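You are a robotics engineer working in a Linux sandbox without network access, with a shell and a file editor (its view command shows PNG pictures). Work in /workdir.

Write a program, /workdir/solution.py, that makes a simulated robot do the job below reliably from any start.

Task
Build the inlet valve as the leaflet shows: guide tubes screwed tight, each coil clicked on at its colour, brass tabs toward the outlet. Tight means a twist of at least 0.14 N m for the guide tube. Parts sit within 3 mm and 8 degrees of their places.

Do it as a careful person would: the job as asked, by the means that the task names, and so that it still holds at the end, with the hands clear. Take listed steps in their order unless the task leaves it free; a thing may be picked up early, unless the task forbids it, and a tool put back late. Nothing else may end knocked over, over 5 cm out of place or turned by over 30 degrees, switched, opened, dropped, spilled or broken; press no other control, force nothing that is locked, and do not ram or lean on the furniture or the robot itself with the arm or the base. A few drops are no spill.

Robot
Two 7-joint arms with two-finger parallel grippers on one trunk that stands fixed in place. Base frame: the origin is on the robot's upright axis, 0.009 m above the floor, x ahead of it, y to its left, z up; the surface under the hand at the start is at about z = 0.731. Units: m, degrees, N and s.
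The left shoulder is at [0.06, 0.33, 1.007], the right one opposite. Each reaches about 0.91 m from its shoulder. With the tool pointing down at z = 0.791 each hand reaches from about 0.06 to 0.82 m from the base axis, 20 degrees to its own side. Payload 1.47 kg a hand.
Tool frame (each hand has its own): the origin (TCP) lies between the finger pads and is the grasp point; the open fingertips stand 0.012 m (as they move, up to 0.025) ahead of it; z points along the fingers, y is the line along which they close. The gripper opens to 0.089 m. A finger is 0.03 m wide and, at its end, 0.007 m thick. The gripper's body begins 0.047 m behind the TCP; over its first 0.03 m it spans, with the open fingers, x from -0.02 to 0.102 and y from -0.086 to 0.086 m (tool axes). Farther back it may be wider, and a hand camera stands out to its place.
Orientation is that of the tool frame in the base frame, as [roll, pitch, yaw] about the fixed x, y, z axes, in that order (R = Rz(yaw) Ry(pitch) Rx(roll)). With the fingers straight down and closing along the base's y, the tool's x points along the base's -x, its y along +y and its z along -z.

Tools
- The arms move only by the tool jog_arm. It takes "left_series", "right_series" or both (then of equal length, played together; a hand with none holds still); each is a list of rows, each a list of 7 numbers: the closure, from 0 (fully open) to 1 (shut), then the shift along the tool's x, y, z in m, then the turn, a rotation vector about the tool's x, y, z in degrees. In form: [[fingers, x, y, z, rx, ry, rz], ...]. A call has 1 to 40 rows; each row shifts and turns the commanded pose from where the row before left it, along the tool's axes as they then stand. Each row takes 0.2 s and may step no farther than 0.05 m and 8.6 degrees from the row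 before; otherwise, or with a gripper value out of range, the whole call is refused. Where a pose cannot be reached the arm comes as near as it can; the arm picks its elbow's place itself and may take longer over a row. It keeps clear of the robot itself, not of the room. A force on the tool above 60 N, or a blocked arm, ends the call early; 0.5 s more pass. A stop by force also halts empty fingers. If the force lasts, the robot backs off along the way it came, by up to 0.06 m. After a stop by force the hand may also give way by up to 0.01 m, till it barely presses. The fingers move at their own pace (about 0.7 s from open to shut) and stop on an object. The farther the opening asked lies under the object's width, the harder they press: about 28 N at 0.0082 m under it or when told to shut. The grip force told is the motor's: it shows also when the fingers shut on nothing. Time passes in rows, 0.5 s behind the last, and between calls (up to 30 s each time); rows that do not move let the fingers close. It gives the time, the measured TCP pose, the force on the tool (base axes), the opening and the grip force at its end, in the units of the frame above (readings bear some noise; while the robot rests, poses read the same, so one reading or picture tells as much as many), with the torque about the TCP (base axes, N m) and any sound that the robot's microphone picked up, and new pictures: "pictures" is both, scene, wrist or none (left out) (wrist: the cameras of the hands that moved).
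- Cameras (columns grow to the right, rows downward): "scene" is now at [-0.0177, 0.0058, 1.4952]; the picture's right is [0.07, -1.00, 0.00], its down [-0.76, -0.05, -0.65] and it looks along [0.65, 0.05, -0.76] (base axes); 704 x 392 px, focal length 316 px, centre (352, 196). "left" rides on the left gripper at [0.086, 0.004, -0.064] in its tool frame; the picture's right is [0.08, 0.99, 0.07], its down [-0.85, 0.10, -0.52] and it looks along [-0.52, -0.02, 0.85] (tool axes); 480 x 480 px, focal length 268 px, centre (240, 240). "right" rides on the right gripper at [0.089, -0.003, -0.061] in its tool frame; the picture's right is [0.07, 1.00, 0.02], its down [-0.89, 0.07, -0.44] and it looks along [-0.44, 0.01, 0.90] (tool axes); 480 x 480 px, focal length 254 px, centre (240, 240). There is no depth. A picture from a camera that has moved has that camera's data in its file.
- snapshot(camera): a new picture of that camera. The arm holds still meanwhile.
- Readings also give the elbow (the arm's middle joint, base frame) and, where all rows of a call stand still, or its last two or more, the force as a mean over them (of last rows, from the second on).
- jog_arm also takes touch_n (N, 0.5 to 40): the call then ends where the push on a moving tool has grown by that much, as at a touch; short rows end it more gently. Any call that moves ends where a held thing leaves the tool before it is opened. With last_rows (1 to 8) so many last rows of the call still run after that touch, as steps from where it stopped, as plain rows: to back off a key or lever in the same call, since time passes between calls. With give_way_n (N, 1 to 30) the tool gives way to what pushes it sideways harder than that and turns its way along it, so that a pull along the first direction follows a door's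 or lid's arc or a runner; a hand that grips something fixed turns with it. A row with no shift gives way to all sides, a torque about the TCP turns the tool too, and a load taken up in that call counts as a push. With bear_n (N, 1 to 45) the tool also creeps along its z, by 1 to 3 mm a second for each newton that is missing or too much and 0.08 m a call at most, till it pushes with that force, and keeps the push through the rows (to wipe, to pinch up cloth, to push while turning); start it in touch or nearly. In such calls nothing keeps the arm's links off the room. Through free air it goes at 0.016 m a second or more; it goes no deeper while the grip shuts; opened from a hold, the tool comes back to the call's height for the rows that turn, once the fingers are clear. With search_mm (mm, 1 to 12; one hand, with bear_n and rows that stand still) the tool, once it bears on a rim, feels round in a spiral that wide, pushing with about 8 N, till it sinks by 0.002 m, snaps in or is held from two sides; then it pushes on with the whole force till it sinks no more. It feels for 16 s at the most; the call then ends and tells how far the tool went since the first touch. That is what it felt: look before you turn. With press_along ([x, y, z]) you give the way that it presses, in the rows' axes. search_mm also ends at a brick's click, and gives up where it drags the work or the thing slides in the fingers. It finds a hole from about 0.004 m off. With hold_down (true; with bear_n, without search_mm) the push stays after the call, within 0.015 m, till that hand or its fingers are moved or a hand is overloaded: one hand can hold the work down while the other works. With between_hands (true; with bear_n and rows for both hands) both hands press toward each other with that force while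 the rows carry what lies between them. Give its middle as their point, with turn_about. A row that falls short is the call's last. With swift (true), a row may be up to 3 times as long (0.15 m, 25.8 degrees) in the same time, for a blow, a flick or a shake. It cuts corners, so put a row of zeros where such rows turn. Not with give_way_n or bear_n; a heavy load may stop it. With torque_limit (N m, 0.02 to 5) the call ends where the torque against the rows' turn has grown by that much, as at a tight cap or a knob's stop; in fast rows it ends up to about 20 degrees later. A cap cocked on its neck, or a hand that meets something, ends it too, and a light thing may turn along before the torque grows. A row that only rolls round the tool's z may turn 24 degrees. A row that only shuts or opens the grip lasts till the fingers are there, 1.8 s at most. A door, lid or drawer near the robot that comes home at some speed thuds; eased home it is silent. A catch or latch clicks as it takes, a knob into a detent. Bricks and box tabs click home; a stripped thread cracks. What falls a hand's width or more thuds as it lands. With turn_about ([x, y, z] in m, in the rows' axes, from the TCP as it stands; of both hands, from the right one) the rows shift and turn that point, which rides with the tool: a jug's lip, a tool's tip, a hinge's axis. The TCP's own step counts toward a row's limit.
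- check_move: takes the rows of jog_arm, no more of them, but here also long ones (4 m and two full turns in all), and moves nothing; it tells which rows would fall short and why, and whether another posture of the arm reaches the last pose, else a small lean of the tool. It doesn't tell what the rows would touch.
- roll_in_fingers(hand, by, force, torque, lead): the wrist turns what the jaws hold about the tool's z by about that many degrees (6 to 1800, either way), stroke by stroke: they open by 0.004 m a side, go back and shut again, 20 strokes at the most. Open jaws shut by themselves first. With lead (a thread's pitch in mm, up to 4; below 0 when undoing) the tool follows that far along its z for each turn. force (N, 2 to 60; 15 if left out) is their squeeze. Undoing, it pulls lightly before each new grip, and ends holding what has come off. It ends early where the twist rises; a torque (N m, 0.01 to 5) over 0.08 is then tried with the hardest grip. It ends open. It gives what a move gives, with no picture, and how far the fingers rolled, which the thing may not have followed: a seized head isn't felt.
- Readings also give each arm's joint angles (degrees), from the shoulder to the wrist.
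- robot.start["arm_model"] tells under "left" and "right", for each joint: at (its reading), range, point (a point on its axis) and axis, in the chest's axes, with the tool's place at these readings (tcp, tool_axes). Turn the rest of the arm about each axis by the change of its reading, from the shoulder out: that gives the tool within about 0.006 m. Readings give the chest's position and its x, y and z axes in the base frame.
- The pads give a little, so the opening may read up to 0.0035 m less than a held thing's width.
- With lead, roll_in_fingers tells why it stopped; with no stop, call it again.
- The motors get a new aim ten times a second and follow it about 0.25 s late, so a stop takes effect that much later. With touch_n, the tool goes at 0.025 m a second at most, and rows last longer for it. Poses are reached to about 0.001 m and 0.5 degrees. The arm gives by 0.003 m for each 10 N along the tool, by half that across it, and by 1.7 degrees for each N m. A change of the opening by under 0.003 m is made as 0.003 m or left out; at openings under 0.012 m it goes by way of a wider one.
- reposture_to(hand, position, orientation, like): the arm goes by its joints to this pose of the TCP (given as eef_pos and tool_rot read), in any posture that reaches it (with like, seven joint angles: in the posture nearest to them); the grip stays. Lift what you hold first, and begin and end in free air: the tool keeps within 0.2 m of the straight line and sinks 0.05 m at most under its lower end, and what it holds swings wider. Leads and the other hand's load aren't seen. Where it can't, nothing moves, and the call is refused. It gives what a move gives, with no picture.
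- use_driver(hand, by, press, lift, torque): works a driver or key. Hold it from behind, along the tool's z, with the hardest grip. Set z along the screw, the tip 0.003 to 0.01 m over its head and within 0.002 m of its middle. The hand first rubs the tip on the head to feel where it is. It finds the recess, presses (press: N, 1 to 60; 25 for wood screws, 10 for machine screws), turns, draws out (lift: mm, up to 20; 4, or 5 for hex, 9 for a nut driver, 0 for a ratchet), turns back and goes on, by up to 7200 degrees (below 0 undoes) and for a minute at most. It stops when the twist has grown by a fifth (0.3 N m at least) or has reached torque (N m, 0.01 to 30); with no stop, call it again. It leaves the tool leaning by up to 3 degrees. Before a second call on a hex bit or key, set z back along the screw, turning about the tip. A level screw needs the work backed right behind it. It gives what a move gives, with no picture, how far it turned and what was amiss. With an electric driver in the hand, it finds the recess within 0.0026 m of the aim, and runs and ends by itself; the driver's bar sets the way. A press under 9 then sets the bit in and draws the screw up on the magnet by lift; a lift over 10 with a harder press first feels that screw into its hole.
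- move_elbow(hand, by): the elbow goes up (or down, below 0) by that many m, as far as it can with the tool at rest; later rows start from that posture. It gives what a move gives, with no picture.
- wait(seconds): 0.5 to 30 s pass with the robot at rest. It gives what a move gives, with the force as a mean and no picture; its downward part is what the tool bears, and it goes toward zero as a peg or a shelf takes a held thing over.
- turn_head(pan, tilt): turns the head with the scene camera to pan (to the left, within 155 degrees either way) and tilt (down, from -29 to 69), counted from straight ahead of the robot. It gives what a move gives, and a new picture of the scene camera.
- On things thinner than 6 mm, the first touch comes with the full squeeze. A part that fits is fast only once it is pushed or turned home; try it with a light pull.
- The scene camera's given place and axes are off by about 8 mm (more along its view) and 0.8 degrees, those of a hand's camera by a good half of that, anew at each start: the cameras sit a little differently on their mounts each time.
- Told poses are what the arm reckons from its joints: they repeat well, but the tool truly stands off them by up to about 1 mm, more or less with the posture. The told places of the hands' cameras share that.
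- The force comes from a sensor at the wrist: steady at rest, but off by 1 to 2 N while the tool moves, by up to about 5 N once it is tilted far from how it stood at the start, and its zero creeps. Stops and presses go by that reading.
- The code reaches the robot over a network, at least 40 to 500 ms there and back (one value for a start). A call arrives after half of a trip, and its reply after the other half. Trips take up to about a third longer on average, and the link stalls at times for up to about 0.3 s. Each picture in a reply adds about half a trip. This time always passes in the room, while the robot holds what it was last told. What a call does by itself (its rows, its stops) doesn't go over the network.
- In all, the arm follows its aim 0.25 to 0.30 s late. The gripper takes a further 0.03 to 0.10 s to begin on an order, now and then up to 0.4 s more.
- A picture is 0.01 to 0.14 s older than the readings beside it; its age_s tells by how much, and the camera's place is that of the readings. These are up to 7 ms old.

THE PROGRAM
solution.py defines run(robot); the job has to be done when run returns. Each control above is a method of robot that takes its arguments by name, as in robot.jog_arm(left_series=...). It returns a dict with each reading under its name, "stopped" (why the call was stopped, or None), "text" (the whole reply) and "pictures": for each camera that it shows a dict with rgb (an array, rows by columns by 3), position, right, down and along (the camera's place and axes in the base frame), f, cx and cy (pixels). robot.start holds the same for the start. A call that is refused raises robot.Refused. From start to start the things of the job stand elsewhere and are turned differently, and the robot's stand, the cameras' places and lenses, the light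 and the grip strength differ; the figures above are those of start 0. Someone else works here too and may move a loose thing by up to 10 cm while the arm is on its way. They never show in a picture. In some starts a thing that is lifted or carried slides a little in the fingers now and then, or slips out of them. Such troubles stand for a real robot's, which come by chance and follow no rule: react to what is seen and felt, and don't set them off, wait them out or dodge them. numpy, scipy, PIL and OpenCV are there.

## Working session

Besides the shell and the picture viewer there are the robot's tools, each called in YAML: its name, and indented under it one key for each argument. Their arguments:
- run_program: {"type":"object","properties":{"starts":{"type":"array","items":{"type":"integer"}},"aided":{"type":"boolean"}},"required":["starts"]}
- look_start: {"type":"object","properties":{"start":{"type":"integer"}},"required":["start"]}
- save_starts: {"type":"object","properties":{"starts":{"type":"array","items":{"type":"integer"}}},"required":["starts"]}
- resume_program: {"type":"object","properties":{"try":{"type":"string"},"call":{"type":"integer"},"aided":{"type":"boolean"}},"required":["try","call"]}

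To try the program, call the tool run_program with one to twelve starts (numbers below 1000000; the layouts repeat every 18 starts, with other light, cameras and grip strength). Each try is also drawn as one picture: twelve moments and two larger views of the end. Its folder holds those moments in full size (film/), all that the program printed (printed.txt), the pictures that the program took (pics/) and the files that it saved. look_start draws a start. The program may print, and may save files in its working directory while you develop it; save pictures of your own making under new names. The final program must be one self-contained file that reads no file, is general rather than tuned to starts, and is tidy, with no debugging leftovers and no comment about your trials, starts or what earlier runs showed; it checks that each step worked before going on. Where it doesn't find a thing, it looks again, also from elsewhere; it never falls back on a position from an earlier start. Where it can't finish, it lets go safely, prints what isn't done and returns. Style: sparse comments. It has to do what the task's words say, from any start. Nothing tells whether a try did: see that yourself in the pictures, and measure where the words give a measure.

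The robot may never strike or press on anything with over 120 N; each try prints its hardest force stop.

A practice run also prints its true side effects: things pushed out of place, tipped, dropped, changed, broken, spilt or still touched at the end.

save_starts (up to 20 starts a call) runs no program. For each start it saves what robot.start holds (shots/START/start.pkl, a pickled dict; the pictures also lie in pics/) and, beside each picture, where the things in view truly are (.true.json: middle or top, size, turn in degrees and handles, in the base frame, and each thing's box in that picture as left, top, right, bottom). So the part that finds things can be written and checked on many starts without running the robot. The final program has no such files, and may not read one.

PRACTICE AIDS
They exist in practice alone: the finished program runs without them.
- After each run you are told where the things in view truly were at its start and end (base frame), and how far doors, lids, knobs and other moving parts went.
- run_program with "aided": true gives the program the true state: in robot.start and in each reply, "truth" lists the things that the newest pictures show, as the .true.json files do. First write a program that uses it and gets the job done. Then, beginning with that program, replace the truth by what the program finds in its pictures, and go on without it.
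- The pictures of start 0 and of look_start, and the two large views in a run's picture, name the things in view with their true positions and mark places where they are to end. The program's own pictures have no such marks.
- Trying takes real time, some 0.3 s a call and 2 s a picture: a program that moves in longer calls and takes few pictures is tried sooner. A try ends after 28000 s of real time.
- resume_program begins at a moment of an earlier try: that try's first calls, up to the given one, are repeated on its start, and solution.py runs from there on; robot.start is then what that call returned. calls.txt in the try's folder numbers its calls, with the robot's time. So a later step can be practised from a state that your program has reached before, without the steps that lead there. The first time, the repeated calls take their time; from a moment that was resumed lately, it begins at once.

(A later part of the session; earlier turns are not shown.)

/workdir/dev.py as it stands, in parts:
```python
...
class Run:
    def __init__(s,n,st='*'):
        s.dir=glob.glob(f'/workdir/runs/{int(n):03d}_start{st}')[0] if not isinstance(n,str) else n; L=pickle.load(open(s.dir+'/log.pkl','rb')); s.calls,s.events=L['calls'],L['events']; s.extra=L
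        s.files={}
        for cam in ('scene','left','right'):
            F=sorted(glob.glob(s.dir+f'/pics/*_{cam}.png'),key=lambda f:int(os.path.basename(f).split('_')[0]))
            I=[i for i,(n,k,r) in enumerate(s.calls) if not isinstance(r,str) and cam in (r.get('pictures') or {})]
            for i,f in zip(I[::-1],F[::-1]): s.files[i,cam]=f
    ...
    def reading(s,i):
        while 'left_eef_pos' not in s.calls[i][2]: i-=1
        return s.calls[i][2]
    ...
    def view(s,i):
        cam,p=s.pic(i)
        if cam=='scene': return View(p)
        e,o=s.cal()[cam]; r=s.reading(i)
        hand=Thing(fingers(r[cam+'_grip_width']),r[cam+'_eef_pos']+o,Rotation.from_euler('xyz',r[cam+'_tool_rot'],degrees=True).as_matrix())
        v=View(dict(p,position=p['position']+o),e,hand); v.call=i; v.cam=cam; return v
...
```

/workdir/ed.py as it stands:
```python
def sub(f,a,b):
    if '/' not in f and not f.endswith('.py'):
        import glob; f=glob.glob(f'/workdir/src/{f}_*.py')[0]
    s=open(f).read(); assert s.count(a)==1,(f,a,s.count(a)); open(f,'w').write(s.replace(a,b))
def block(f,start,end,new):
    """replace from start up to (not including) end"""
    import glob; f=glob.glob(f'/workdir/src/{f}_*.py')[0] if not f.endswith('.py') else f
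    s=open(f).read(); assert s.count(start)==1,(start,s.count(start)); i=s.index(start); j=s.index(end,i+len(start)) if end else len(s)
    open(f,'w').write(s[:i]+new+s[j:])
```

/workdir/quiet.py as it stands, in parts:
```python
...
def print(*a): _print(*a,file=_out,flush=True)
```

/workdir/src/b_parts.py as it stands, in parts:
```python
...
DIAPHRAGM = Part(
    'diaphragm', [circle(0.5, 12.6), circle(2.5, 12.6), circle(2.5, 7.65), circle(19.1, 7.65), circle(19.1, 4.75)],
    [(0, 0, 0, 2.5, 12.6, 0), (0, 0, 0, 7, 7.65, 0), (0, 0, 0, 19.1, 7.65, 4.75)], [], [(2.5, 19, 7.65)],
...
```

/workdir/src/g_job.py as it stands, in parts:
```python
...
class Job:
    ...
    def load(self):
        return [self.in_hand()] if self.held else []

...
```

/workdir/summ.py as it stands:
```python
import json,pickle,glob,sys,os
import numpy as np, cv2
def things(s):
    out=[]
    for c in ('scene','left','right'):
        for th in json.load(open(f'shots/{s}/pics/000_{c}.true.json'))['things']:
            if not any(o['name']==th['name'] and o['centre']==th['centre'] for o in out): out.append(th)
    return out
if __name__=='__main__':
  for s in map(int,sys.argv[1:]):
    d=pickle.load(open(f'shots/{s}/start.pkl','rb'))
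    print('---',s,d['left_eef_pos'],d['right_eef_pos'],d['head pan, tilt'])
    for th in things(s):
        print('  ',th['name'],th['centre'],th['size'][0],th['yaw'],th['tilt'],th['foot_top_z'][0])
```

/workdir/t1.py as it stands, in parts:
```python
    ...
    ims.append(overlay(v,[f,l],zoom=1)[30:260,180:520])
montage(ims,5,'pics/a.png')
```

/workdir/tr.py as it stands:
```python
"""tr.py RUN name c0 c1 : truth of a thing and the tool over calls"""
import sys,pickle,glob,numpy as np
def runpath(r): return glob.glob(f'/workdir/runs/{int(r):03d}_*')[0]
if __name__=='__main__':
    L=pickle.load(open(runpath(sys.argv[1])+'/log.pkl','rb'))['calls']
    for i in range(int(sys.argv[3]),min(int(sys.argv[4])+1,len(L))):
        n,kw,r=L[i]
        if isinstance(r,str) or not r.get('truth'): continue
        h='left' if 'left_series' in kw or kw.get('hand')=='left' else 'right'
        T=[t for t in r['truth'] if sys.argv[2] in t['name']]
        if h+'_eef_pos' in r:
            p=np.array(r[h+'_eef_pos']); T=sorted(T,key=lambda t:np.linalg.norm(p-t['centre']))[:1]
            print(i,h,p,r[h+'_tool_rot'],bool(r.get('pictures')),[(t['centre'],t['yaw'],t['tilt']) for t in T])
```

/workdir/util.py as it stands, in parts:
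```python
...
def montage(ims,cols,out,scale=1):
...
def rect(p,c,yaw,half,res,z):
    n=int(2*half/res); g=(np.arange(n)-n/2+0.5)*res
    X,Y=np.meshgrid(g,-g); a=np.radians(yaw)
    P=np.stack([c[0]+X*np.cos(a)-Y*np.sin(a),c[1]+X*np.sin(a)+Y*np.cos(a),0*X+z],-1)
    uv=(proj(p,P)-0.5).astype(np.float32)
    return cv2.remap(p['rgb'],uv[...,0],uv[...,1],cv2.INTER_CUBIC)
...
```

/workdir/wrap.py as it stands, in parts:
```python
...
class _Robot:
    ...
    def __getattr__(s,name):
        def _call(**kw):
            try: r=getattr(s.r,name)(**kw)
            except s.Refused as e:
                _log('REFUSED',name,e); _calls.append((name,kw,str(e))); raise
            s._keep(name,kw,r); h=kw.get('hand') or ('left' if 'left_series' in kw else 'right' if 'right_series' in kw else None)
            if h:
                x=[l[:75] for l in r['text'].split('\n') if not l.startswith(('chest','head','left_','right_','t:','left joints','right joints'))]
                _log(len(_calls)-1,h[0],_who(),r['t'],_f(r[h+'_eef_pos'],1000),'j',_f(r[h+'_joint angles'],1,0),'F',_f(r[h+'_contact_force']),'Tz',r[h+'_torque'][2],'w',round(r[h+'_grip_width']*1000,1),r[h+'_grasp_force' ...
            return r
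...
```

```bash
cd /workdir; grep -E "SETBACK|Error|REFUSED" runs/018_*/out.txt | cut -c1-200
```

```text
runs/018_start111/out.txt:SETBACK mount.insert.go stopped in row 5 (right hand): the held thing left the tool; the commanded pose is now the measured one
runs/018_start112/out.txt:SETBACK pick stopped in row 5 (right hand): the held thing left the tool; the commanded pose is now the measured one
runs/018_start112/out.txt:SETBACK mount.insert the blue coil does not go into its seat
runs/018_start112/out.txt:SETBACK mount.insert the blue coil does not go into its seat
runs/018_start114/out.txt:SETBACK pick.go the left arm falls short
runs/018_start114/out.txt:SETBACK pick.go the left arm falls short
runs/018_start114/out.txt:SETBACK pick.go the left arm falls short
runs/018_start114/out.txt:SETBACK search.scan.use.park.go stopped in row 4 (left hand): the arm was blocked (hand on the other arm); the commanded pose is now the measured one
runs/018_start115/out.txt:SETBACK pick.go the right arm falls short
runs/018_start115/out.txt:SETBACK pick.go the right arm falls short
runs/018_start115/out.txt:SETBACK pick.go the right arm falls short
runs/018_start115/out.txt:SETBACK pick.go the right arm falls short
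runs/018_start116/out.txt:SETBACK pick the green filter screen is not between the fingers
runs/018_start116/out.txt:SETBACK next_move no way to bring a plunger to its seat
runs/018_start116/out.txt:SETBACK next_move no way to bring a plunger to its seat
runs/018_start116/out.txt:SETBACK next_move no way to bring a plunger to its seat
runs/018_start117/out.txt:SETBACK pick.go the left arm falls short
runs/018_start117/out.txt:SETBACK pick.go the left arm falls short
runs/018_start117/out.txt:SETBACK pick.go the left arm falls short
runs/018_start117/out.txt:SETBACK pick.go the left arm falls short
runs/018_start121/out.txt:SETBACK mount.insert.go stopped in row 8 (right hand): the held thing left the tool; the commanded pose is now the measured one
runs/018_start121/out.txt:SETBACK pick stopped in row 5 (left hand): the held thing left the tool; the commanded pose is now the measured one
runs/018_start121/out.txt:SETBACK mount.insert the red coil does not go into its seat
runs/018_start121/out.txt:SETBACK click the coil does not click on
runs/018_start123/out.txt:SETBACK pick.go the left arm falls short
runs/018_start123/out.txt:SETBACK pick.go the left arm falls short
runs/018_start123/out.txt:SETBACK pick.go the left arm falls short
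runs/018_start123/out.txt:SETBACK pick.go the left arm falls short
runs/018_start124/out.txt:SETBACK pick the fingers met something beside the green filter screen
runs/018_start124/out.txt:SETBACK pick the fingers met something beside the green filter screen
runs/018_start124/out.txt:SETBACK pick the fingers met something beside the green filter screen
runs/018_start124/out.txt:SETBACK pick the fingers met something beside the green filter screen
runs/018_start125/out.txt:SETBACK mount.insert.go stopped in row 7 (left hand): the held thing left the tool; the commanded pose is now the measured one
runs/018_start125/out.txt:SETBACK mount.insert the grey guide tube does not go into its seat
runs/018_start125/out.txt:REFUSED reposture_to it found no way there; nothing moved
```

```bash
cd /workdir && cat > dist.py <<'EOF'
"""disturbances seen in the truth of aided runs"""
from dev import *
for d in sorted(sum([glob.glob(f'runs/{a}*') for a in sys.argv[1:]],[])):
    C=pickle.load(open(d+'/log.pkl','rb'))['calls']; rel=None; known=[]
    for i,(n,kw,r) in enumerate(C):
        if isinstance(r,str) or 'left_eef_pos' not in r or not r.get('truth'): continue
        h='left' if 'left_series' in kw or kw.get('hand')=='left' else 'right'
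        p=np.array(r[h+'_eef_pos']); A=Rotation.from_euler('xyz',r[h+'_tool_rot'],degrees=True).as_matrix()
        T=[t for t in r['truth'] if not any(k in t['name'] for k in ('tray','body','leaflet'))]
        now=None
        if T and r[h+'_grasp_force']>2:
            t=min(T,key=lambda t:norm((t['centre']-p)@A-(0,0,0.022))+0.03*(bool(rel) and t['name']!=rel[0])); q=(t['centre']-p)@A*1000
            if norm(q-(0,0,22))<25: now=(t['name'],q,t['tilt']-np.degrees(np.arccos(-A[2,2])),np.degrees(np.arccos(-A[2,2])))
        if rel and now and rel[0]==now[0] and (norm(rel[1]-now[1])>1.5 or abs(rel[2]-now[2])>2): print(d[5:],i,'SLIDE',now[0],np.round(now[1]-rel[1],1),'tilt %.0f'%(now[2]-rel[2]),'touch' if 'touch_n' in kw else '','stop' if r['stopped'] else '','F',r[h+'_grasp_force'])
        if r.get('stopped') and 'left the tool' in r['stopped']: print(d[5:],i,'LEFT',rel and rel[0],p,r[h+'_grip_width'],r[h+'_grasp_force'],r.get('heard'),[(t['centre'],t['tilt']) for t in T if rel and t['name']==rel[0]])
        rel=now
        for t in r['truth']:
            same=[k for k in known if k['name']==t['name']]; cap=2 if t['name'] in ('diaphragm','plunger','filter screen','guide tube') else 1
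            k=min(same,key=lambda k:norm(np.subtract(k['centre'],t['centre'])),default=None); dd=k and norm(np.subtract(k['centre'],t['centre']))
            if k is None or (dd>0.004 and len(same)<cap): known.append(dict(t))
            elif dd>0.004:
                if norm(p-t['centre'])>0.075: print(d[5:],i,'MOVED',t['name'],k['centre'],t['centre'],t['tilt'],'tool',p)
                if cap==1: k.update(t)
                else: known.append(dict(t))
EOF
python dist.py 017 018
```

```text
017_start2 144 SLIDE diaphragm [ 0.2 -0.3  2.5] tilt -0   F 15.2
017_start2 149 SLIDE diaphragm [ 0.1  0.6 -1.6] tilt -0   F 17.0
018_start108 128 SLIDE diaphragm [-0.3  0.5 -1.5] tilt 0   F 16.0
018_start108 133 SLIDE diaphragm [-0.5  0.3 -1.4] tilt 0   F 17.1
018_start108 137 SLIDE diaphragm [-0.6  0.7 -1.3] tilt 0   F 16.5
018_start108 170 SLIDE diaphragm [-1.1 -1.5 -1.2] tilt 0   F 16.9
018_start109 47 SLIDE filter screen [-1.2  0.8  0.4] tilt -0   F 25.2
018_start109 121 SLIDE diaphragm [ 1.4  0.2 -1.4] tilt 0   F 15.3
018_start109 125 SLIDE diaphragm [ 2.   0.2 -1.5] tilt 0   F 16.3
018_start109 130 SLIDE diaphragm [ 2.   0.7 -1.2] tilt -0   F 18.4
018_start109 135 SLIDE diaphragm [-0.9  1.3 -0.2] tilt 0  stop F 16.3
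018_start109 158 SLIDE guide tube [ 1.5 -0.5 -0.2] tilt 0 touch stop F 15.8
018_start109 218 SLIDE red coil [-1.8 -0.   0.1] tilt 0   F 27.3
018_start109 237 SLIDE blue coil [ 1.3 -1.  -0.6] tilt -0   F 25.0
018_start111 154 SLIDE diaphragm [-0.  -0.1 -1.6] tilt -0   F 15.7
018_start111 159 SLIDE diaphragm [-0.4 -0.1 -1.8] tilt 0   F 16.0
018_start111 209 SLIDE diaphragm [-1.4  0.3 -0.6] tilt -0   F 16.3
018_start111 214 SLIDE diaphragm [-1.6 -2.5 -1.1] tilt -0   F 17.2
018_start111 219 SLIDE diaphragm [-1.  -2.3 -0.7] tilt -1   F 18.5
018_start111 225 SLIDE diaphragm [-0.9 -2.1 -1.3] tilt -1  stop F 16.7
018_start111 273 LEFT blue coil [ 0.52 -0.02  0.9 ] 0.0217 0.0 None [([0.494, -0.004, 0.756], 0)]
018_start111 273 MOVED blue coil [0.497, 0.0, 0.796] [0.494, -0.004, 0.756] 0 tool [ 0.52 -0.02  0.9 ]
018_start112 89 SLIDE diaphragm [ 1.5 -0.4 -0.3] tilt 0 touch stop F 13.9
018_start112 123 SLIDE plunger [0.2 0.2 1.6] tilt 0   F 19.9
018_start112 146 SLIDE diaphragm [ 0.3 -0.2 -1.6] tilt -0   F 16.5
018_start112 155 SLIDE diaphragm [ 0.4 -0.  -1.5] tilt 0   F 16.0
018_start112 199 SLIDE diaphragm [-1.  -1.3 -0.8] tilt 0   F 16.6
018_start112 239 LEFT red coil [ 0.72 -0.36  0.82] 0.0232 0.0 None [([0.733, -0.36, 0.753], 0)]
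018_start112 285 SLIDE blue coil [ 0.6 -1.1  5.6] tilt -0   F 25.0
018_start112 319 SLIDE blue coil [-0.7  0.1  5.2] tilt 1 touch stop F 25.2
018_start112 324 MOVED inlet valve body [0.687, -0.02, 0.758] [0.683, -0.018, 0.758] 0 tool [ 0.69 -0.06  0.87]
018_start112 324 MOVED filter screen [0.641, -0.049, 0.772] [0.637, -0.046, 0.772] 0 tool [ 0.69 -0.06  0.87]
018_start112 353 SLIDE blue coil [ 0.  -0.5  4.3] tilt 1   F 25.2
018_start112 367 SLIDE blue coil [ 0.7 -0.1  2.2] tilt 0 touch stop F 27.9
018_start114 34 SLIDE filter screen [-1.4  1.8  0.9] tilt 0   F 25.6
018_start116 43 MOVED filter screen [0.526, 0.316, 0.755] [0.58, 0.342, 0.755] 0 tool [0.53 0.32 0.82]
018_start116 48 MOVED plunger [0.528, 0.344, 0.757] [0.561, 0.343, 0.747] 90 tool [0.53 0.34 0.9 ]
018_start121 35 LEFT filter screen [ 0.69 -0.24  0.85] 0.0 22.6 None [([0.57, 0.17, 0.748], 0), ([0.698, -0.284, 0.748], 0)]
018_start121 35 MOVED filter screen [0.712, -0.36, 0.748] [0.698, -0.284, 0.748] 0 tool [ 0.69 -0.24  0.85]
018_start121 46 LEFT filter screen [0.57 0.17 0.81] 0.0 22.8 None [([0.57, 0.172, 0.748], 0), ([0.698, -0.284, 0.748], 0)]
018_start121 144 SLIDE diaphragm [-0.6  1.5 -0.5] tilt -0   F 16.8
018_start121 215 SLIDE diaphragm [-0.2 -1.4 -0.6] tilt -1   F 18.2
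018_start121 220 SLIDE diaphragm [ 0.1 -1.5 -0.5] tilt 0   F 18.6
018_start121 229 SLIDE diaphragm [ 0.3 -1.5 -0.5] tilt 0   F 18.0
018_start121 234 SLIDE diaphragm [-0.  -1.3 -0.7] tilt 0   F 18.5
018_start121 239 SLIDE diaphragm [ 0.1 -1.4 -0.7] tilt 0   F 16.1
018_start121 261 SLIDE red coil [ 0.5 -0.1  3.8] tilt 1   F 25.6
018_start121 310 SLIDE red coil [-0.7  0.3 -0.6] tilt 9   F 25.8
018_start121 311 SLIDE red coil [0.4 0.  0.4] tilt 2   F 26.2
018_start121 312 SLIDE red coil [-0.2  0.2 -0. ] tilt -2   F 25.7
018_start121 313 SLIDE red coil [ 0.  -0.5  0.5] tilt -9   F 26.0
018_start125 113 SLIDE guide tube [-0.1  0.4  1.7] tilt 0 touch stop F 16.2
018_start125 115 SLIDE guide tube [ 2.5 -0.1  2.7] tilt 15   F 16.0
018_start125 115 MOVED inlet valve body [0.57, 0.037, 0.761] [0.561, 0.048, 0.782] 15 tool [0.55 0.08 0.86]
018_start125 115 MOVED diaphragm [0.616, 0.031, 0.797] [0.612, 0.04, 0.798] 15 tool [0.55 0.08 0.86]
018_start125 115 MOVED filter screen [0.579, -0.017, 0.788] [0.576, -0.008, 0.785] 15 tool [0.55 0.08 0.86]
018_start125 115 MOVED plunger [0.615, 0.03, 0.817] [0.616, 0.037, 0.811] 17 tool [0.55 0.08 0.86]
018_start125 115 MOVED filter screen [0.513, 0.034, 0.816] [0.511, 0.036, 0.807] 15 tool [0.55 0.08 0.86]
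018_start125 124 SLIDE guide tube [ 0.2 -0.3  0.4] tilt -2 touch stop F 16.4
018_start125 124 MOVED filter screen [0.511, 0.036, 0.807] [0.511, 0.035, 0.803] 13 tool [0.55 0.08 0.86]
018_start125 125 SLIDE guide tube [0.6 0.6 0.5] tilt 2   F 16.5
018_start125 127 SLIDE guide tube [-0.8  0.3  0. ] tilt -2 touch stop F 16.1
018_start125 127 MOVED inlet valve body [0.561, 0.048, 0.782] [0.561, 0.045, 0.779] 13 tool [0.55 0.08 0.86]
018_start125 128 SLIDE guide tube [0.7 0.5 0.2] tilt 2   F 16.4
018_start125 128 MOVED inlet valve body [0.561, 0.045, 0.779] [0.561, 0.05, 0.782] 15 tool [0.55 0.08 0.86]
018_start125 129 SLIDE guide tube [-0.4 -0.9  0.1] tilt -2   F 16.5
018_start125 129 MOVED inlet valve body [0.561, 0.05, 0.782] [0.562, 0.046, 0.779] 13 tool [0.55 0.08 0.86]
018_start125 137 SLIDE guide tube [0.1 0.  0.5] tilt 2   F 16.2
018_start125 138 SLIDE guide tube [ 0.3 -0.2  0.1] tilt -2   F 16.2
018_start125 138 MOVED diaphragm [0.612, 0.04, 0.798] [0.615, 0.037, 0.797] 13 tool [0.55 0.08 0.86]
018_start125 138 MOVED filter screen [0.576, -0.008, 0.785] [0.578, -0.012, 0.784] 13 tool [0.55 0.08 0.86]
018_start125 139 SLIDE guide tube [-0.8 -0.1 -0.1] tilt -2 touch stop F 15.5
018_start125 139 MOVED inlet valve body [0.562, 0.046, 0.779] [0.565, 0.043, 0.776] 11 tool [0.55 0.08 0.85]
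018_start125 139 MOVED plunger [0.616, 0.037, 0.811] [0.618, 0.033, 0.809] 11 tool [0.55 0.08 0.85]
018_start125 139 MOVED filter screen [0.511, 0.035, 0.803] [0.513, 0.033, 0.798] 11 tool [0.55 0.08 0.85]
018_start125 140 SLIDE guide tube [-0.2  0.6  0.5] tilt 3   F 15.1
018_start125 140 MOVED inlet valve body [0.565, 0.043, 0.776] [0.56, 0.047, 0.781] 14 tool [0.55 0.08 0.86]
018_start125 143 MOVED inlet valve body [0.56, 0.047, 0.781] [0.564, 0.045, 0.778] 12 tool [0.55 0.08 0.86]
018_start125 144 LEFT guide tube [0.55 0.08 0.86] 0.0184 0.1 None [([0.537, 0.086, 0.815], 0), ([0.644, -0.229, 0.77], 0)]
018_start125 144 MOVED inlet valve body [0.564, 0.045, 0.778] [0.558, 0.044, 0.761] 0 tool [0.55 0.08 0.86]
018_start125 144 MOVED diaphragm [0.612, 0.04, 0.798] [0.606, 0.04, 0.789] 0 tool [0.55 0.08 0.86]
018_start125 144 MOVED filter screen [0.578, -0.017, 0.776] [0.571, -0.01, 0.776] 0 tool [0.55 0.08 0.86]
018_start125 144 MOVED plunger [0.616, 0.037, 0.811] [0.605, 0.04, 0.803] 0 tool [0.55 0.08 0.86]
018_start125 144 MOVED filter screen [0.514, 0.033, 0.776] [0.503, 0.035, 0.776] 0 tool [0.55 0.08 0.86]
018_start125 197 SLIDE guide tube [-1.5 -0.4 -1.6] tilt 1 touch stop F 16.1/workdir/dist.py:13: RuntimeWarning: invalid value encountered in arccos
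  if norm(q-(0,0,22))<25: now=(t['name'],q,t['tilt']-np.degrees(np.arccos(-A[2,2])),np.degrees(np.arccos(-A[2,2])))
```

```bash
cd /workdir && for s in 114 115 117 123; do grep -B7 -m1 "SETBACK" runs/018_start$s/out.txt | cut -c1-200; done; grep -B9 -m1 SETBACK runs/018_start124/out.txt | cut -c1-200; grep -h CAL runs/018*/out.txt
```

```text
    SUP mount.check_seat.track_valve valve body 0.74 [629.0 122.8 734.8] dT [1.0 -1.2 1.3] -0.0
    FIT mount.check_seat plunger d [0.1 0.6 0.0] [1.6 -1.9 -0.0] 0.34 0.45 
    SUP mount.check_seat plunger 0.45 [656.8 88.4 783.5] dT [0.3 -1.0 1.4]
PLAN plunger left side -1 tilt 0 hold 15 cost 0.3 0.0 roll -0 -5 0.3s
88 l pick.go 334.4 [569.6 -122.2 864.2] j [31 51 19 60 -16 71 7] F [-0.4 -0.1 0.2] Tz 0.0 w 19.6 0.1 left hand out of reach, approached as far as the arm can: row 8 (row 8: the
89 l pick.go 335.3 [569.8 -121.7 864.3] j [31 51 19 61 -16 71 7] F [-0.4 -0.1 0.1] Tz 0.0 w 19.6 0.0 left hand out of reach, approached as far as the arm can: row 1 (row 1: the
90 l pick.go 336.2 [569.8 -121.7 864.2] j [31 51 19 61 -16 71 7] F [-0.4 -0.3 0.2] Tz 0.0 w 19.6 0.0 left hand out of reach, approached as far as the arm can: row 1 (row 1: the
SETBACK pick.go the left arm falls short
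    SUP mount.check_seat.track_valve valve body 0.77 [637.8 -129.4 731.1] dT [-0.2 -0.4 -0.3] 0.2
    FIT mount.check_seat plunger d [-0.9 -0.6 0.0] [-0.1 -0.7 0.0] 0.30 0.37 
    SUP mount.check_seat plunger 0.37 [640.2 -85.3 780.0] dT [0.0 -0.2 -1.0]
PLAN plunger right side 1 tilt 0 hold 15 cost 2.8 0.0 roll 1 -6 0.4s
107 r pick.go 387.8 [582.0 109.6 862.4] j [32 52 16 59 -13 72 5] F [-0.7 0.2 -0.1] Tz 0.0 w 20.0 0.1 right hand out of reach, approached as far as the arm can: row 7 (row 7: th
108 r pick.go 389.0 [581.9 110.5 861.5] j [32 52 16 59 -13 71 5] F [-0.4 -0.2 0.2] Tz 0.0 w 20.0 0.2 right hand out of reach, approached as far as the arm can: row 1 (row 1: th
109 r pick.go 390.0 [581.7 110.5 861.3] j [32 52 16 59 -13 71 5] F [-0.6 -0.2 0.0] Tz -0.01 w 20.0 0.1 right hand out of reach, approached as far as the arm can: row 1 (row 1: th
SETBACK pick.go the right arm falls short
    SUP mount.check_seat.track_valve valve body 0.78 [653.6 104.8 742.6] dT [0.6 -0.2 0.6] -0.1
    FIT mount.check_seat black diaphragm d [-1.3 0.2 0.0] [0.7 2.7 -0.0] 0.53 0.64 
    SUP mount.check_seat black diaphragm 0.64 [678.9 70.1 781.7] dT [-0.7 0.0 0.0]
PLAN black diaphragm left side -1 tilt 6 hold 9.5 cost 5.3 2.4 roll 13 -5 0.5s
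77 l pick.go 301.1 [601.4 -140.5 856.0] j [32 57 19 53 -19 68 20] F [-0.6 0.4 0.1] Tz -0.02 w 26.0 0.0 left hand out of reach, approached as far as the arm can: row 8 (row 8: the
78 l pick.go 301.9 [601.5 -140.3 856.2] j [32 56 19 53 -19 68 20] F [-0.6 0.3 0.2] Tz -0.02 w 26.0 0.0 left hand out of reach, approached as far as the arm can: row 1 (row 1: the
79 l pick.go 302.8 [601.5 -140.3 856.2] j [32 56 19 53 -19 68 20] F [-0.5 0.5 0.1] Tz -0.02 w 26.0 0.0 left hand out of reach, approached as far as the arm can: row 1 (row 1: the
SETBACK pick.go the left arm falls short
    SUP mount.check_seat.track_valve valve body 0.71 [661.0 141.1 744.8] dT [-0.0 0.1 -0.5] -0.3
    FIT mount.check_seat black diaphragm d [-0.3 -0.2 0.0] [0.1 2.2 0.0] 0.54 0.63 
    SUP mount.check_seat black diaphragm 0.63 [704.9 124.9 786.8] dT [-0.7 -0.2 -0.2]
PLAN black diaphragm left side -1 tilt 0 hold 9.5 cost 3.3 0.0 roll -19 -6 0.4s
105 l pick.go 419.7 [604.1 -97.6 859.9] j [32 54 12 55 -10 72 -12] F [0.8 2.3 -0.5] Tz 0.03 w 26.4 0.1 left hand out of reach, approached as far as the arm can: row 8 (row 8: the
106 l pick.go 420.7 [603.9 -97.9 859.9] j [32 53 12 56 -10 71 -12] F [-0.4 2.4 -0.7] Tz -0.01 w 26.4 0.0 left hand out of reach, approached as far as the arm can: row 1 (row 1: the
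107 l pick.go 421.8 [603.9 -98.0 859.9] j [32 53 12 56 -10 71 -12] F [-0.4 2.5 -0.8] Tz -0.01 w 26.4 0.1 left hand out of reach, approached as far as the arm can: row 1 (row 1: the
SETBACK pick.go the left arm falls short
    FIND scan.take_stock black diaphragm 0.79 [591.4 437.6 750.4] tilt 0 s 1.008 dT [0.4 -0.4 -1.0] 0.2s
    FIND scan.take_stock plunger 0.36 [593.6 391.4 746.5] tilt 0 s 1.008 dT [-1.4 -2.6 -4.4] 0.5s
PLAN green filter screen left side 1 tilt 0 hold 12.5 cost 0.5 0.2 roll 62 -34 0.1s
29 l pick.go 169.7 [608.9 352.6 844.4] j [0 23 -3 108 2 49 61] F [0.3 -0.5 -0.3] Tz 0.01 w 14.8 0.1
    FIT pick.confirm green filter screen d [0.1 -0.5 0.0] [0.0 0.0 -0.7] 0.36 0.43 
    SUP pick.confirm green filter screen 0.43 [610.4 352.3 748.7] dT [-0.6 -1.7 -2.3] -0.5
30 l pick.go 171.5 [609.2 352.5 827.5] j [0 25 -3 108 2 47 60] F [0.5 -0.5 -0.1] Tz 0.01 w 14.8 0.1
31 l pick.go 173.2 [610.1 352.9 825.4] j [0 25 -3 108 2 46 60] F [0.2 -0.2 0.0] Tz 0.01 w 14.8 0.1
32 l pick.feel 176.4 [610.6 352.3 786.1] j [0 29 -3 109 2 42 60] F [0.3 -0.5 0.4] Tz 0.01 w 14.8 0.1 stopped in row 13 (left hand): FORCE as 
SETBACK pick the fingers met something beside the green filter screen
CAL [-1.46 -2.61 -4.85 -0.02 -0.16 0.19] [-0.57 1.03 -1.37 -0.16 -0.13 -0.66] [0.08 0.25 -0.20] s 1.0342 dT [-0.3 -0.5 -0.3] 0.1 hot -1
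CAL [2.58 0.18 2.23 0.46 -0.14 -0.29] [1.79 -0.78 5.19 -0.17 0.39 0.50] [0.04 -1.03 0.47] s 1.0223 dT [-0.3 -0.1 -0.6] 0.2 hot -1
CAL [3.93 -6.70 -9.21 0.02 0.48 0.10] [-5.79 -2.19 -1.31 0.24 -0.08 0.83] [-0.13 -0.02 -0.10] s 0.9958 dT [-0.1 0.3 0.7] 0.0 hot -1
CAL [-3.27 6.05 -8.93 0.85 0.28 -0.13] [1.51 -4.43 5.08 0.09 -0.34 -0.09] [-0.10 -0.04 0.57] s 1.0259 dT [-0.4 0.3 -1.5] -0.5 hot -1
CAL [-1.60 -2.97 1.81 -0.34 -0.29 -0.39] [5.51 -1.61 4.29 -0.00 -0.14 0.24] [-0.27 0.09 -0.79] s 0.9961 dT [0.7 -0.9 1.1] -0.0 hot -1
CAL [2.77 -0.84 -4.21 -0.08 0.68 -0.13] [4.63 0.60 4.01 -0.05 -0.29 0.34] [0.24 0.20 0.10] s 1.0012 dT [0.0 -0.3 -0.1] 0.2 hot -1
CAL [2.67 0.13 -5.16 -0.24 0.34 -0.01] [-4.10 5.37 -1.17 0.07 0.31 0.11] [-0.10 0.14 -0.20] s 1.0558 dT [0.1 0.2 -0.0] -0.2 hot -1
CAL [-2.04 -2.47 3.47 0.52 -0.13 0.06] [-0.61 -1.88 -3.97 0.13 0.04 0.38] [-0.15 -0.11 -0.24] s 0.9787 dT [0.4 0.0 0.8] -0.1 hot -1
CAL [4.17 0.20 1.12 -0.10 0.14 0.19] [0.78 -1.22 4.06 0.04 0.33 0.52] [0.04 0.22 -0.02] s 0.9369 dT [-0.3 -0.5 -0.4] -0.0 hot -1
CAL [-3.53 -5.51 -5.70 -0.05 -0.10 0.17] [-3.30 -5.33 0.44 0.01 -0.18 -0.21] [0.00 0.14 -0.21] s 1.0489 dT [-0.2 -0.2 -0.5] -0.3 hot -1
CAL [-1.85 -0.49 -4.51 -0.46 0.15 -0.10] [-0.63 0.78 -5.96 -0.27 -0.25 0.09] [0.24 -0.39 0.15] s 1.0080 dT [-0.2 -0.3 -0.6] -0.4 hot -1
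CAL [0.28 1.10 5.65 -0.63 -0.34 0.22] [0.29 -0.45 -1.23 -0.55 0.10 0.27] [0.04 -0.13 0.27] s 1.0479 dT [-0.1 0.7 -0.2] -0.1 hot -1
```

```bash
cd /workdir && python - <<'EOF'
from dev import *
for s,c in ((114,88),(115,107),(117,77),(123,105)):
    r=Run(18,s).calls[c][2]; print(r['text'][-330:] if s==114 else '', r['left_eef_pos'],r['right_eef_pos'],r['left_elbow'],r['right_elbow'],r['left_tool_rot'],r['right_tool_rot'])
print([l for l in Run(18,114).calls[88][2]['text'].split('\n') if 'reach' in l])
EOF
grep -E "FIND (scan|prepare tray|  ?tray)|FIND  tray" runs/018_start124/out.txt | cut -c1-150;  grep -E "^1(0[5-9]|1[0-6]) " -A3 runs/018_start125/out.txt | sed 's/ j \[[^]]*\]//' | cut -c1-170; tail -32 runs/018_start125/out.txt | head -6 | cut -c1-170
```

```text
dth: 0.0148
right_grasp_force: 0.1
right_joint angles: [14.5, 12.0, -1.4, 103.9, 0.6, 63.7, 43.2]
right_elbow: [0.1689, -0.3031, 1.2831]
left joints allow a turn about the tool's z of: [160.0, -10.0]
chest position: [0.0002, -0.0, 1.007]
chest axes: [[1.0, 0.0, 0.0], [0.0, 1.0, 0.0], [0.0, 0.0, 1.0]]
head pan, tilt: [-0.1, 48.0] [0.5696, -0.1222, 0.8642] [0.5774, -0.2073, 0.9568] [0.273, 0.182, 1.153] [0.1689, -0.3031, 1.2831] [-179.8, -0.1, -41.7] [-179.5, -0.1, -30.3]
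 [0.5782, 0.201, 0.961] [0.582, 0.1096, 0.8624] [0.1719, 0.3081, 1.282] [0.275, -0.181, 1.1492] [-180.0, -0.3, 30.4] [179.9, 0.5, 40.5]
 [0.6014, -0.1405, 0.856] [0.5809, -0.2249, 0.9605] [0.2809, 0.1709, 1.1271] [0.171, -0.3139, 1.2829] [-179.7, -5.2, -29.1] [-179.9, 0.0, -29.6]
 [0.6041, -0.0976, 0.8599] [0.5798, -0.19, 0.9601] [0.28, 0.1799, 1.1401] [0.1781, -0.3101, 1.2798] [-179.8, -0.1, -54.6] [180.0, 0.1, -29.9]
['left hand out of reach, approached as far as the arm can: row 8 (row 8: the arm would meet the other arm; short by 0.038 m and 3.0 degrees)']
    FIND  tray 0.79 [721.9 -68.8 746.7] tilt 0 s 1.008 dT [-0.1 -0.8 -0.4] -0.1 5.8s
    FIND scan.take_stock tray 0.79 [721.6 -68.4 746.8] tilt 0 s 1.008 dT [-0.4 -0.4 -0.3] -0.2 8.7s
    FIND scan.take_stock tray 0.41 [727.0 -73.3 742.1] tilt 0 s 1.008 dT [5.0 -5.3 -5.0] 0.2 8.0s
    FIND scan.take_stock red coil 0.68 [766.8 -95.1 750.8] tilt 0 s 1.008 dT [-0.7 -0.3 -0.1] 0.4 2.7s
    FIND scan.take_stock blue coil 0.00 2.1s
    FIND scan.take_stock grey guide tube 0.63 [755.8 -36.2 750.9] tilt 0 s 1.008 dT [-0.2 -0.2 0.1] 0.6s
    FIND scan.take_stock grey guide tube 0.16 [670.6 -130.7 745.1] tilt 0 s 1.008 dT [-85.4 -94.7 -5.7] 0.7s
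    FIND scan.take_stock green filter screen 0.62 [666.2 -131.0 750.9] tilt 0 s 1.008 dT [0.2 -0.0 -0.1] 0.6 1.2s
    FIND scan.take_stock green filter screen 0.00 0.8s
    FIND scan.take_stock black diaphragm 0.78 [666.3 13.6 750.8] tilt 0 s 1.008 dT [0.3 -0.4 -0.6] 0.3s
    FIND scan.take_stock black diaphragm 0.00 0.1s
    FIND scan.take_stock plunger 0.38 [689.6 -50.4 746.0] tilt 0 s 1.008 dT [-1.4 1.6 -4.9] 0.4s
    FIND scan.take_stock plunger 0.14 [793.1 -101.1 746.1] tilt 0 s 1.008 dT [102.1 -49.1 -4.8] 0.4s
    FIND  tray 0.82 [647.3 430.1 746.7] tilt 0 s 1.008 dT [-0.7 0.1 -0.4] 0.3 7.0s
    FIND scan.take_stock blue coil 0.67 [694.5 426.2 750.0] tilt 0 s 1.008 dT [-0.1 -0.8 -0.9] -0.5 2.4s
    FIND scan.take_stock grey guide tube 0.51 [644.1 479.6 750.4] tilt 0 s 1.008 dT [0.1 -0.4 -0.5] 0.7s
    FIND scan.take_stock green filter screen 0.48 [610.3 352.7 748.7] tilt 0 s 1.008 dT [-0.7 -1.3 -2.3] 0.3 1.0s
    FIND scan.take_stock black diaphragm 0.79 [591.4 437.6 750.4] tilt 0 s 1.008 dT [0.4 -0.4 -1.0] 0.2s
    FIND scan.take_stock plunger 0.36 [593.6 391.4 746.5] tilt 0 s 1.008 dT [-1.4 -2.6 -4.4] 0.5s
105 r pick.use.park.go 427.0 [580.3 -293.0 960.7] F [0.0 -0.2 -0.1] Tz 0.0 w 20.3 0.1
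106 l pick.go 430.2 [635.6 332.4 835.3] F [0.2 0.3 -0.2] Tz 0.01 w 35.2 0.0
    FIT pick.confirm grey guide tube d [0.6 0.6 0.0] [0.0 0.0 0.4] 0.33 0.48 
    SUP pick.confirm grey guide tube 0.48 [635.9 333.1 740.9] dT [0.9 0.1 0.2]
107 l pick.go 432.6 [635.8 333.0 820.9] F [0.0 0.2 -0.6] Tz 0.01 w 35.2 0.0
108 l pick.feel 436.5 [635.8 333.3 780.1] F [0.1 0.5 -0.1] Tz 0.01 w 35.2 0.0
    FIT pick.confirm grey guide tube d [0.1 -0.0 0.0] [0.0 0.0 0.0] 0.36 0.36 
    SUP pick.confirm grey guide tube 0.36 [635.9 333.1 740.9] dT [0.9 0.1 0.2]
109 l pick 438.8 [635.8 333.4 780.1] F [-0.1 0.5 -0.1] Tz 0.0 w 23.7 16.5
    FIT pick.check_hand grey guide tube d [-1.0 -0.1 1.4] [-0.0 0.8 -0.0] 0.32 0.47 dT [-0.4 0.4 -1.2]
110 l pick 441.1 [636.0 333.3 820.7] F [0.0 0.3 -0.9] Tz 0.01 w 23.7 16.2
PLAN grey guide tube left side -1 tilt 0 hold 14.5 cost 0.0 0.0 roll -0 4 1.4s
111 l mount.insert.go 446.4 [551.5 81.5 884.1] F [0.5 0.5 -0.6] Tz 0.01 w 23.7 16.4
    FIT mount.insert.check_hand grey guide tube d [-1.2 -0.4 1.3] [0.0 1.0 0.0] 0.34 0.57 dT [-0.7 1.3 -1.1]
    SUP mount.insert.track_valve valve body 0.74 [569.7 38.1 736.0] dT [-0.3 1.1 -0.3] -0.0
112 l mount.insert.go 449.6 [550.9 82.1 857.3] F [0.2 0.4 -0.4] Tz 0.01 w 23.7 16.0
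113 l mount.insert.feel 455.8 [552.1 81.5 826.0] F [2.4 -1.7 -0.7] Tz 0.03 w 23.2 16.2 stopped in row 26 (left hand): FORCE as 
114 l mount.insert.feel 457.8 [552.2 81.5 825.9] F [0.7 -0.2 0.3] Tz 0.01 w 23.2 16.4 stopped in row 5 (left hand): FORCE as w
115 l mount.insert.go 460.9 [551.9 82.4 857.6] F [-1.5 1.9 -8.4] Tz -0.02 w 23.7 16.0
116 l mount.insert.centre 462.5 [551.9 82.3 857.6] F [-0.8 2.4 -9.0] Tz -0.01 w 23.7 16.3
117 l mount.insert.centre 464.1 [551.9 80.9 857.5] F [-0.3 2.3 -9.2] Tz 0.04 w 23.7 16.4
118 l mount.insert.feel 465.7 [551.0 80.1 856.5] F [0.2 0.1 -12.2] Tz 0.02 w 23.2 16.2 stopped in row 3 (left hand): FORCE as w
119 l mount.insert.go 468.1 [549.9 83.4 858.2] F [-1.0 2.9 -8.2] Tz -0.01 w 23.2 16.7
    Job(robot).build()
    ~~~~~~~~~~~~~~~~^^
  File "solution.py", line 1240, in build
    self.search()
    ~~~~~~~~~~~^^
  File "solution.py", line 1017, in search
```

```bash
cd /workdir && python - <<'EOF'
from ed import *
sub('tr.py',"glob.glob(f'/workdir/runs/{int(r):03d}_*')[0]","glob.glob('/workdir/runs/%03d_start%s'%(int(r.split(':')[0]),(r+':*').split(':')[1]))[0]")
EOF
python tr.py 18:116 plunger 41 49; python tr.py 18:116 filter 41 46; grep -E "^4[1-9] " runs/018_start116/out.txt | sed 's/ j \[[^]]*\]//' | cut -c1-120; python - <<'EOF'
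from dev import *
from util import rect,grid
import summ
ims=[]
for s in range(18):
    p=load(f'shots/{s}/pics/000_scene.png'); V=[t for t in summ.things(s) if 'body' in t['name']][0]
    im=rect(p,(0.6,0),-90,1.0,0.004,V['foot_top_z'][0])[120:380].copy()
    for y in (-0.6,-0.4,0.4,0.6): im[::3,int(250-y/0.004)]=(255,0,0)
    for x in (0.3,0.6): im[int(130-(x-0.6)/0.004),::3]=(0,0,255)
    cv2.putText(im,str(s),(3,14),0,0.5,(255,255,0)); ims.append(im)
montage(ims,4,'pics/a.png')
EOF
```

```text
41 right [ 0.579  -0.1963  0.9592] [-179.9, -0.3, -29.9] False [([0.528, 0.344, 0.757], 169.0, 0)]
42 left [0.5286 0.3165 0.8388] [-179.9, -0.1, -45.9] True [([0.528, 0.344, 0.757], 169.0, 0)]
43 left [0.5288 0.3163 0.8208] [-179.9, -0.1, -47.1] False [([0.528, 0.344, 0.757], 169.0, 0)]
44 left [0.5267 0.3163 0.821 ] [-179.9, -0.1, -47.1] False [([0.528, 0.344, 0.757], 169.0, 0)]
45 left [0.5264 0.3166 0.7803] [-179.9, -0.1, -47.1] True []
46 left [0.5264 0.3166 0.7803] [-179.9, -0.1, -47.1] False []
47 left [0.5265 0.3159 0.8628] [-179.9, -0.1, -47.1] False []
48 left [0.5326 0.3449 0.898 ] [-179.8, -0.1, -101.6] True [([0.561, 0.343, 0.747], 144.0, 90)]
49 left [0.4962 0.3168 0.8982] [-179.8, -0.1, -1.6] True [([0.561, 0.343, 0.747], 144.0, 90)]
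41 right [ 0.579  -0.1963  0.9592] [-179.9, -0.3, -29.9] False [([0.565, 0.106, 0.778], 72.0, 0)]
42 left [0.5286 0.3165 0.8388] [-179.9, -0.1, -45.9] True [([0.526, 0.316, 0.755], 133.0, 0)]
43 left [0.5288 0.3163 0.8208] [-179.9, -0.1, -47.1] False [([0.58, 0.342, 0.755], 124.0, 0)]
44 left [0.5267 0.3163 0.821 ] [-179.9, -0.1, -47.1] False [([0.58, 0.342, 0.755], 124.0, 0)]
45 left [0.5264 0.3166 0.7803] [-179.9, -0.1, -47.1] True [([0.58, 0.342, 0.755], 124.0, 0)]
46 left [0.5264 0.3166 0.7803] [-179.9, -0.1, -47.1] False [([0.582, 0.34, 0.755], 124.0, 0)]
41 r pick.use.park.go 213.7 [579.0 -196.3 959.2] F [0.2 0.0 -0.4] Tz 0.0 w 14.9 0.0
42 l pick.go 218.2 [528.6 316.5 838.8] F [0.1 -0.2 0.4] Tz 0.0 w 15.5 0.0
43 l pick.go 219.9 [528.8 316.3 820.8] F [-0.1 0.0 0.5] Tz -0.01 w 15.5 0.1
44 l pick.go 221.6 [526.7 316.3 821.0] F [-0.2 -0.5 0.4] Tz -0.01 w 15.5 0.1
45 l pick.feel 225.1 [526.4 316.6 780.3] F [-0.1 -0.6 0.4] Tz 0.0 w 15.5 0.0
46 l back_off 226.5 [526.4 316.6 780.3] F [0.0 -0.2 0.5] Tz 0.0 w 23.8 0.0
47 l back_off 228.3 [526.5 315.9 862.8] F [-0.1 -0.2 0.2] Tz -0.01 w 23.8 0.0
48 l search.scan.look.go 232.2 [532.6 344.9 898.0] F [0.1 0.0 0.7] Tz 0.0 w 88.4 0.1
49 l search.scan.look.go 236.8 [496.2 316.8 898.2] F [-0.1 -0.1 0.6] Tz -0.02 w 88.4 0.1
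```

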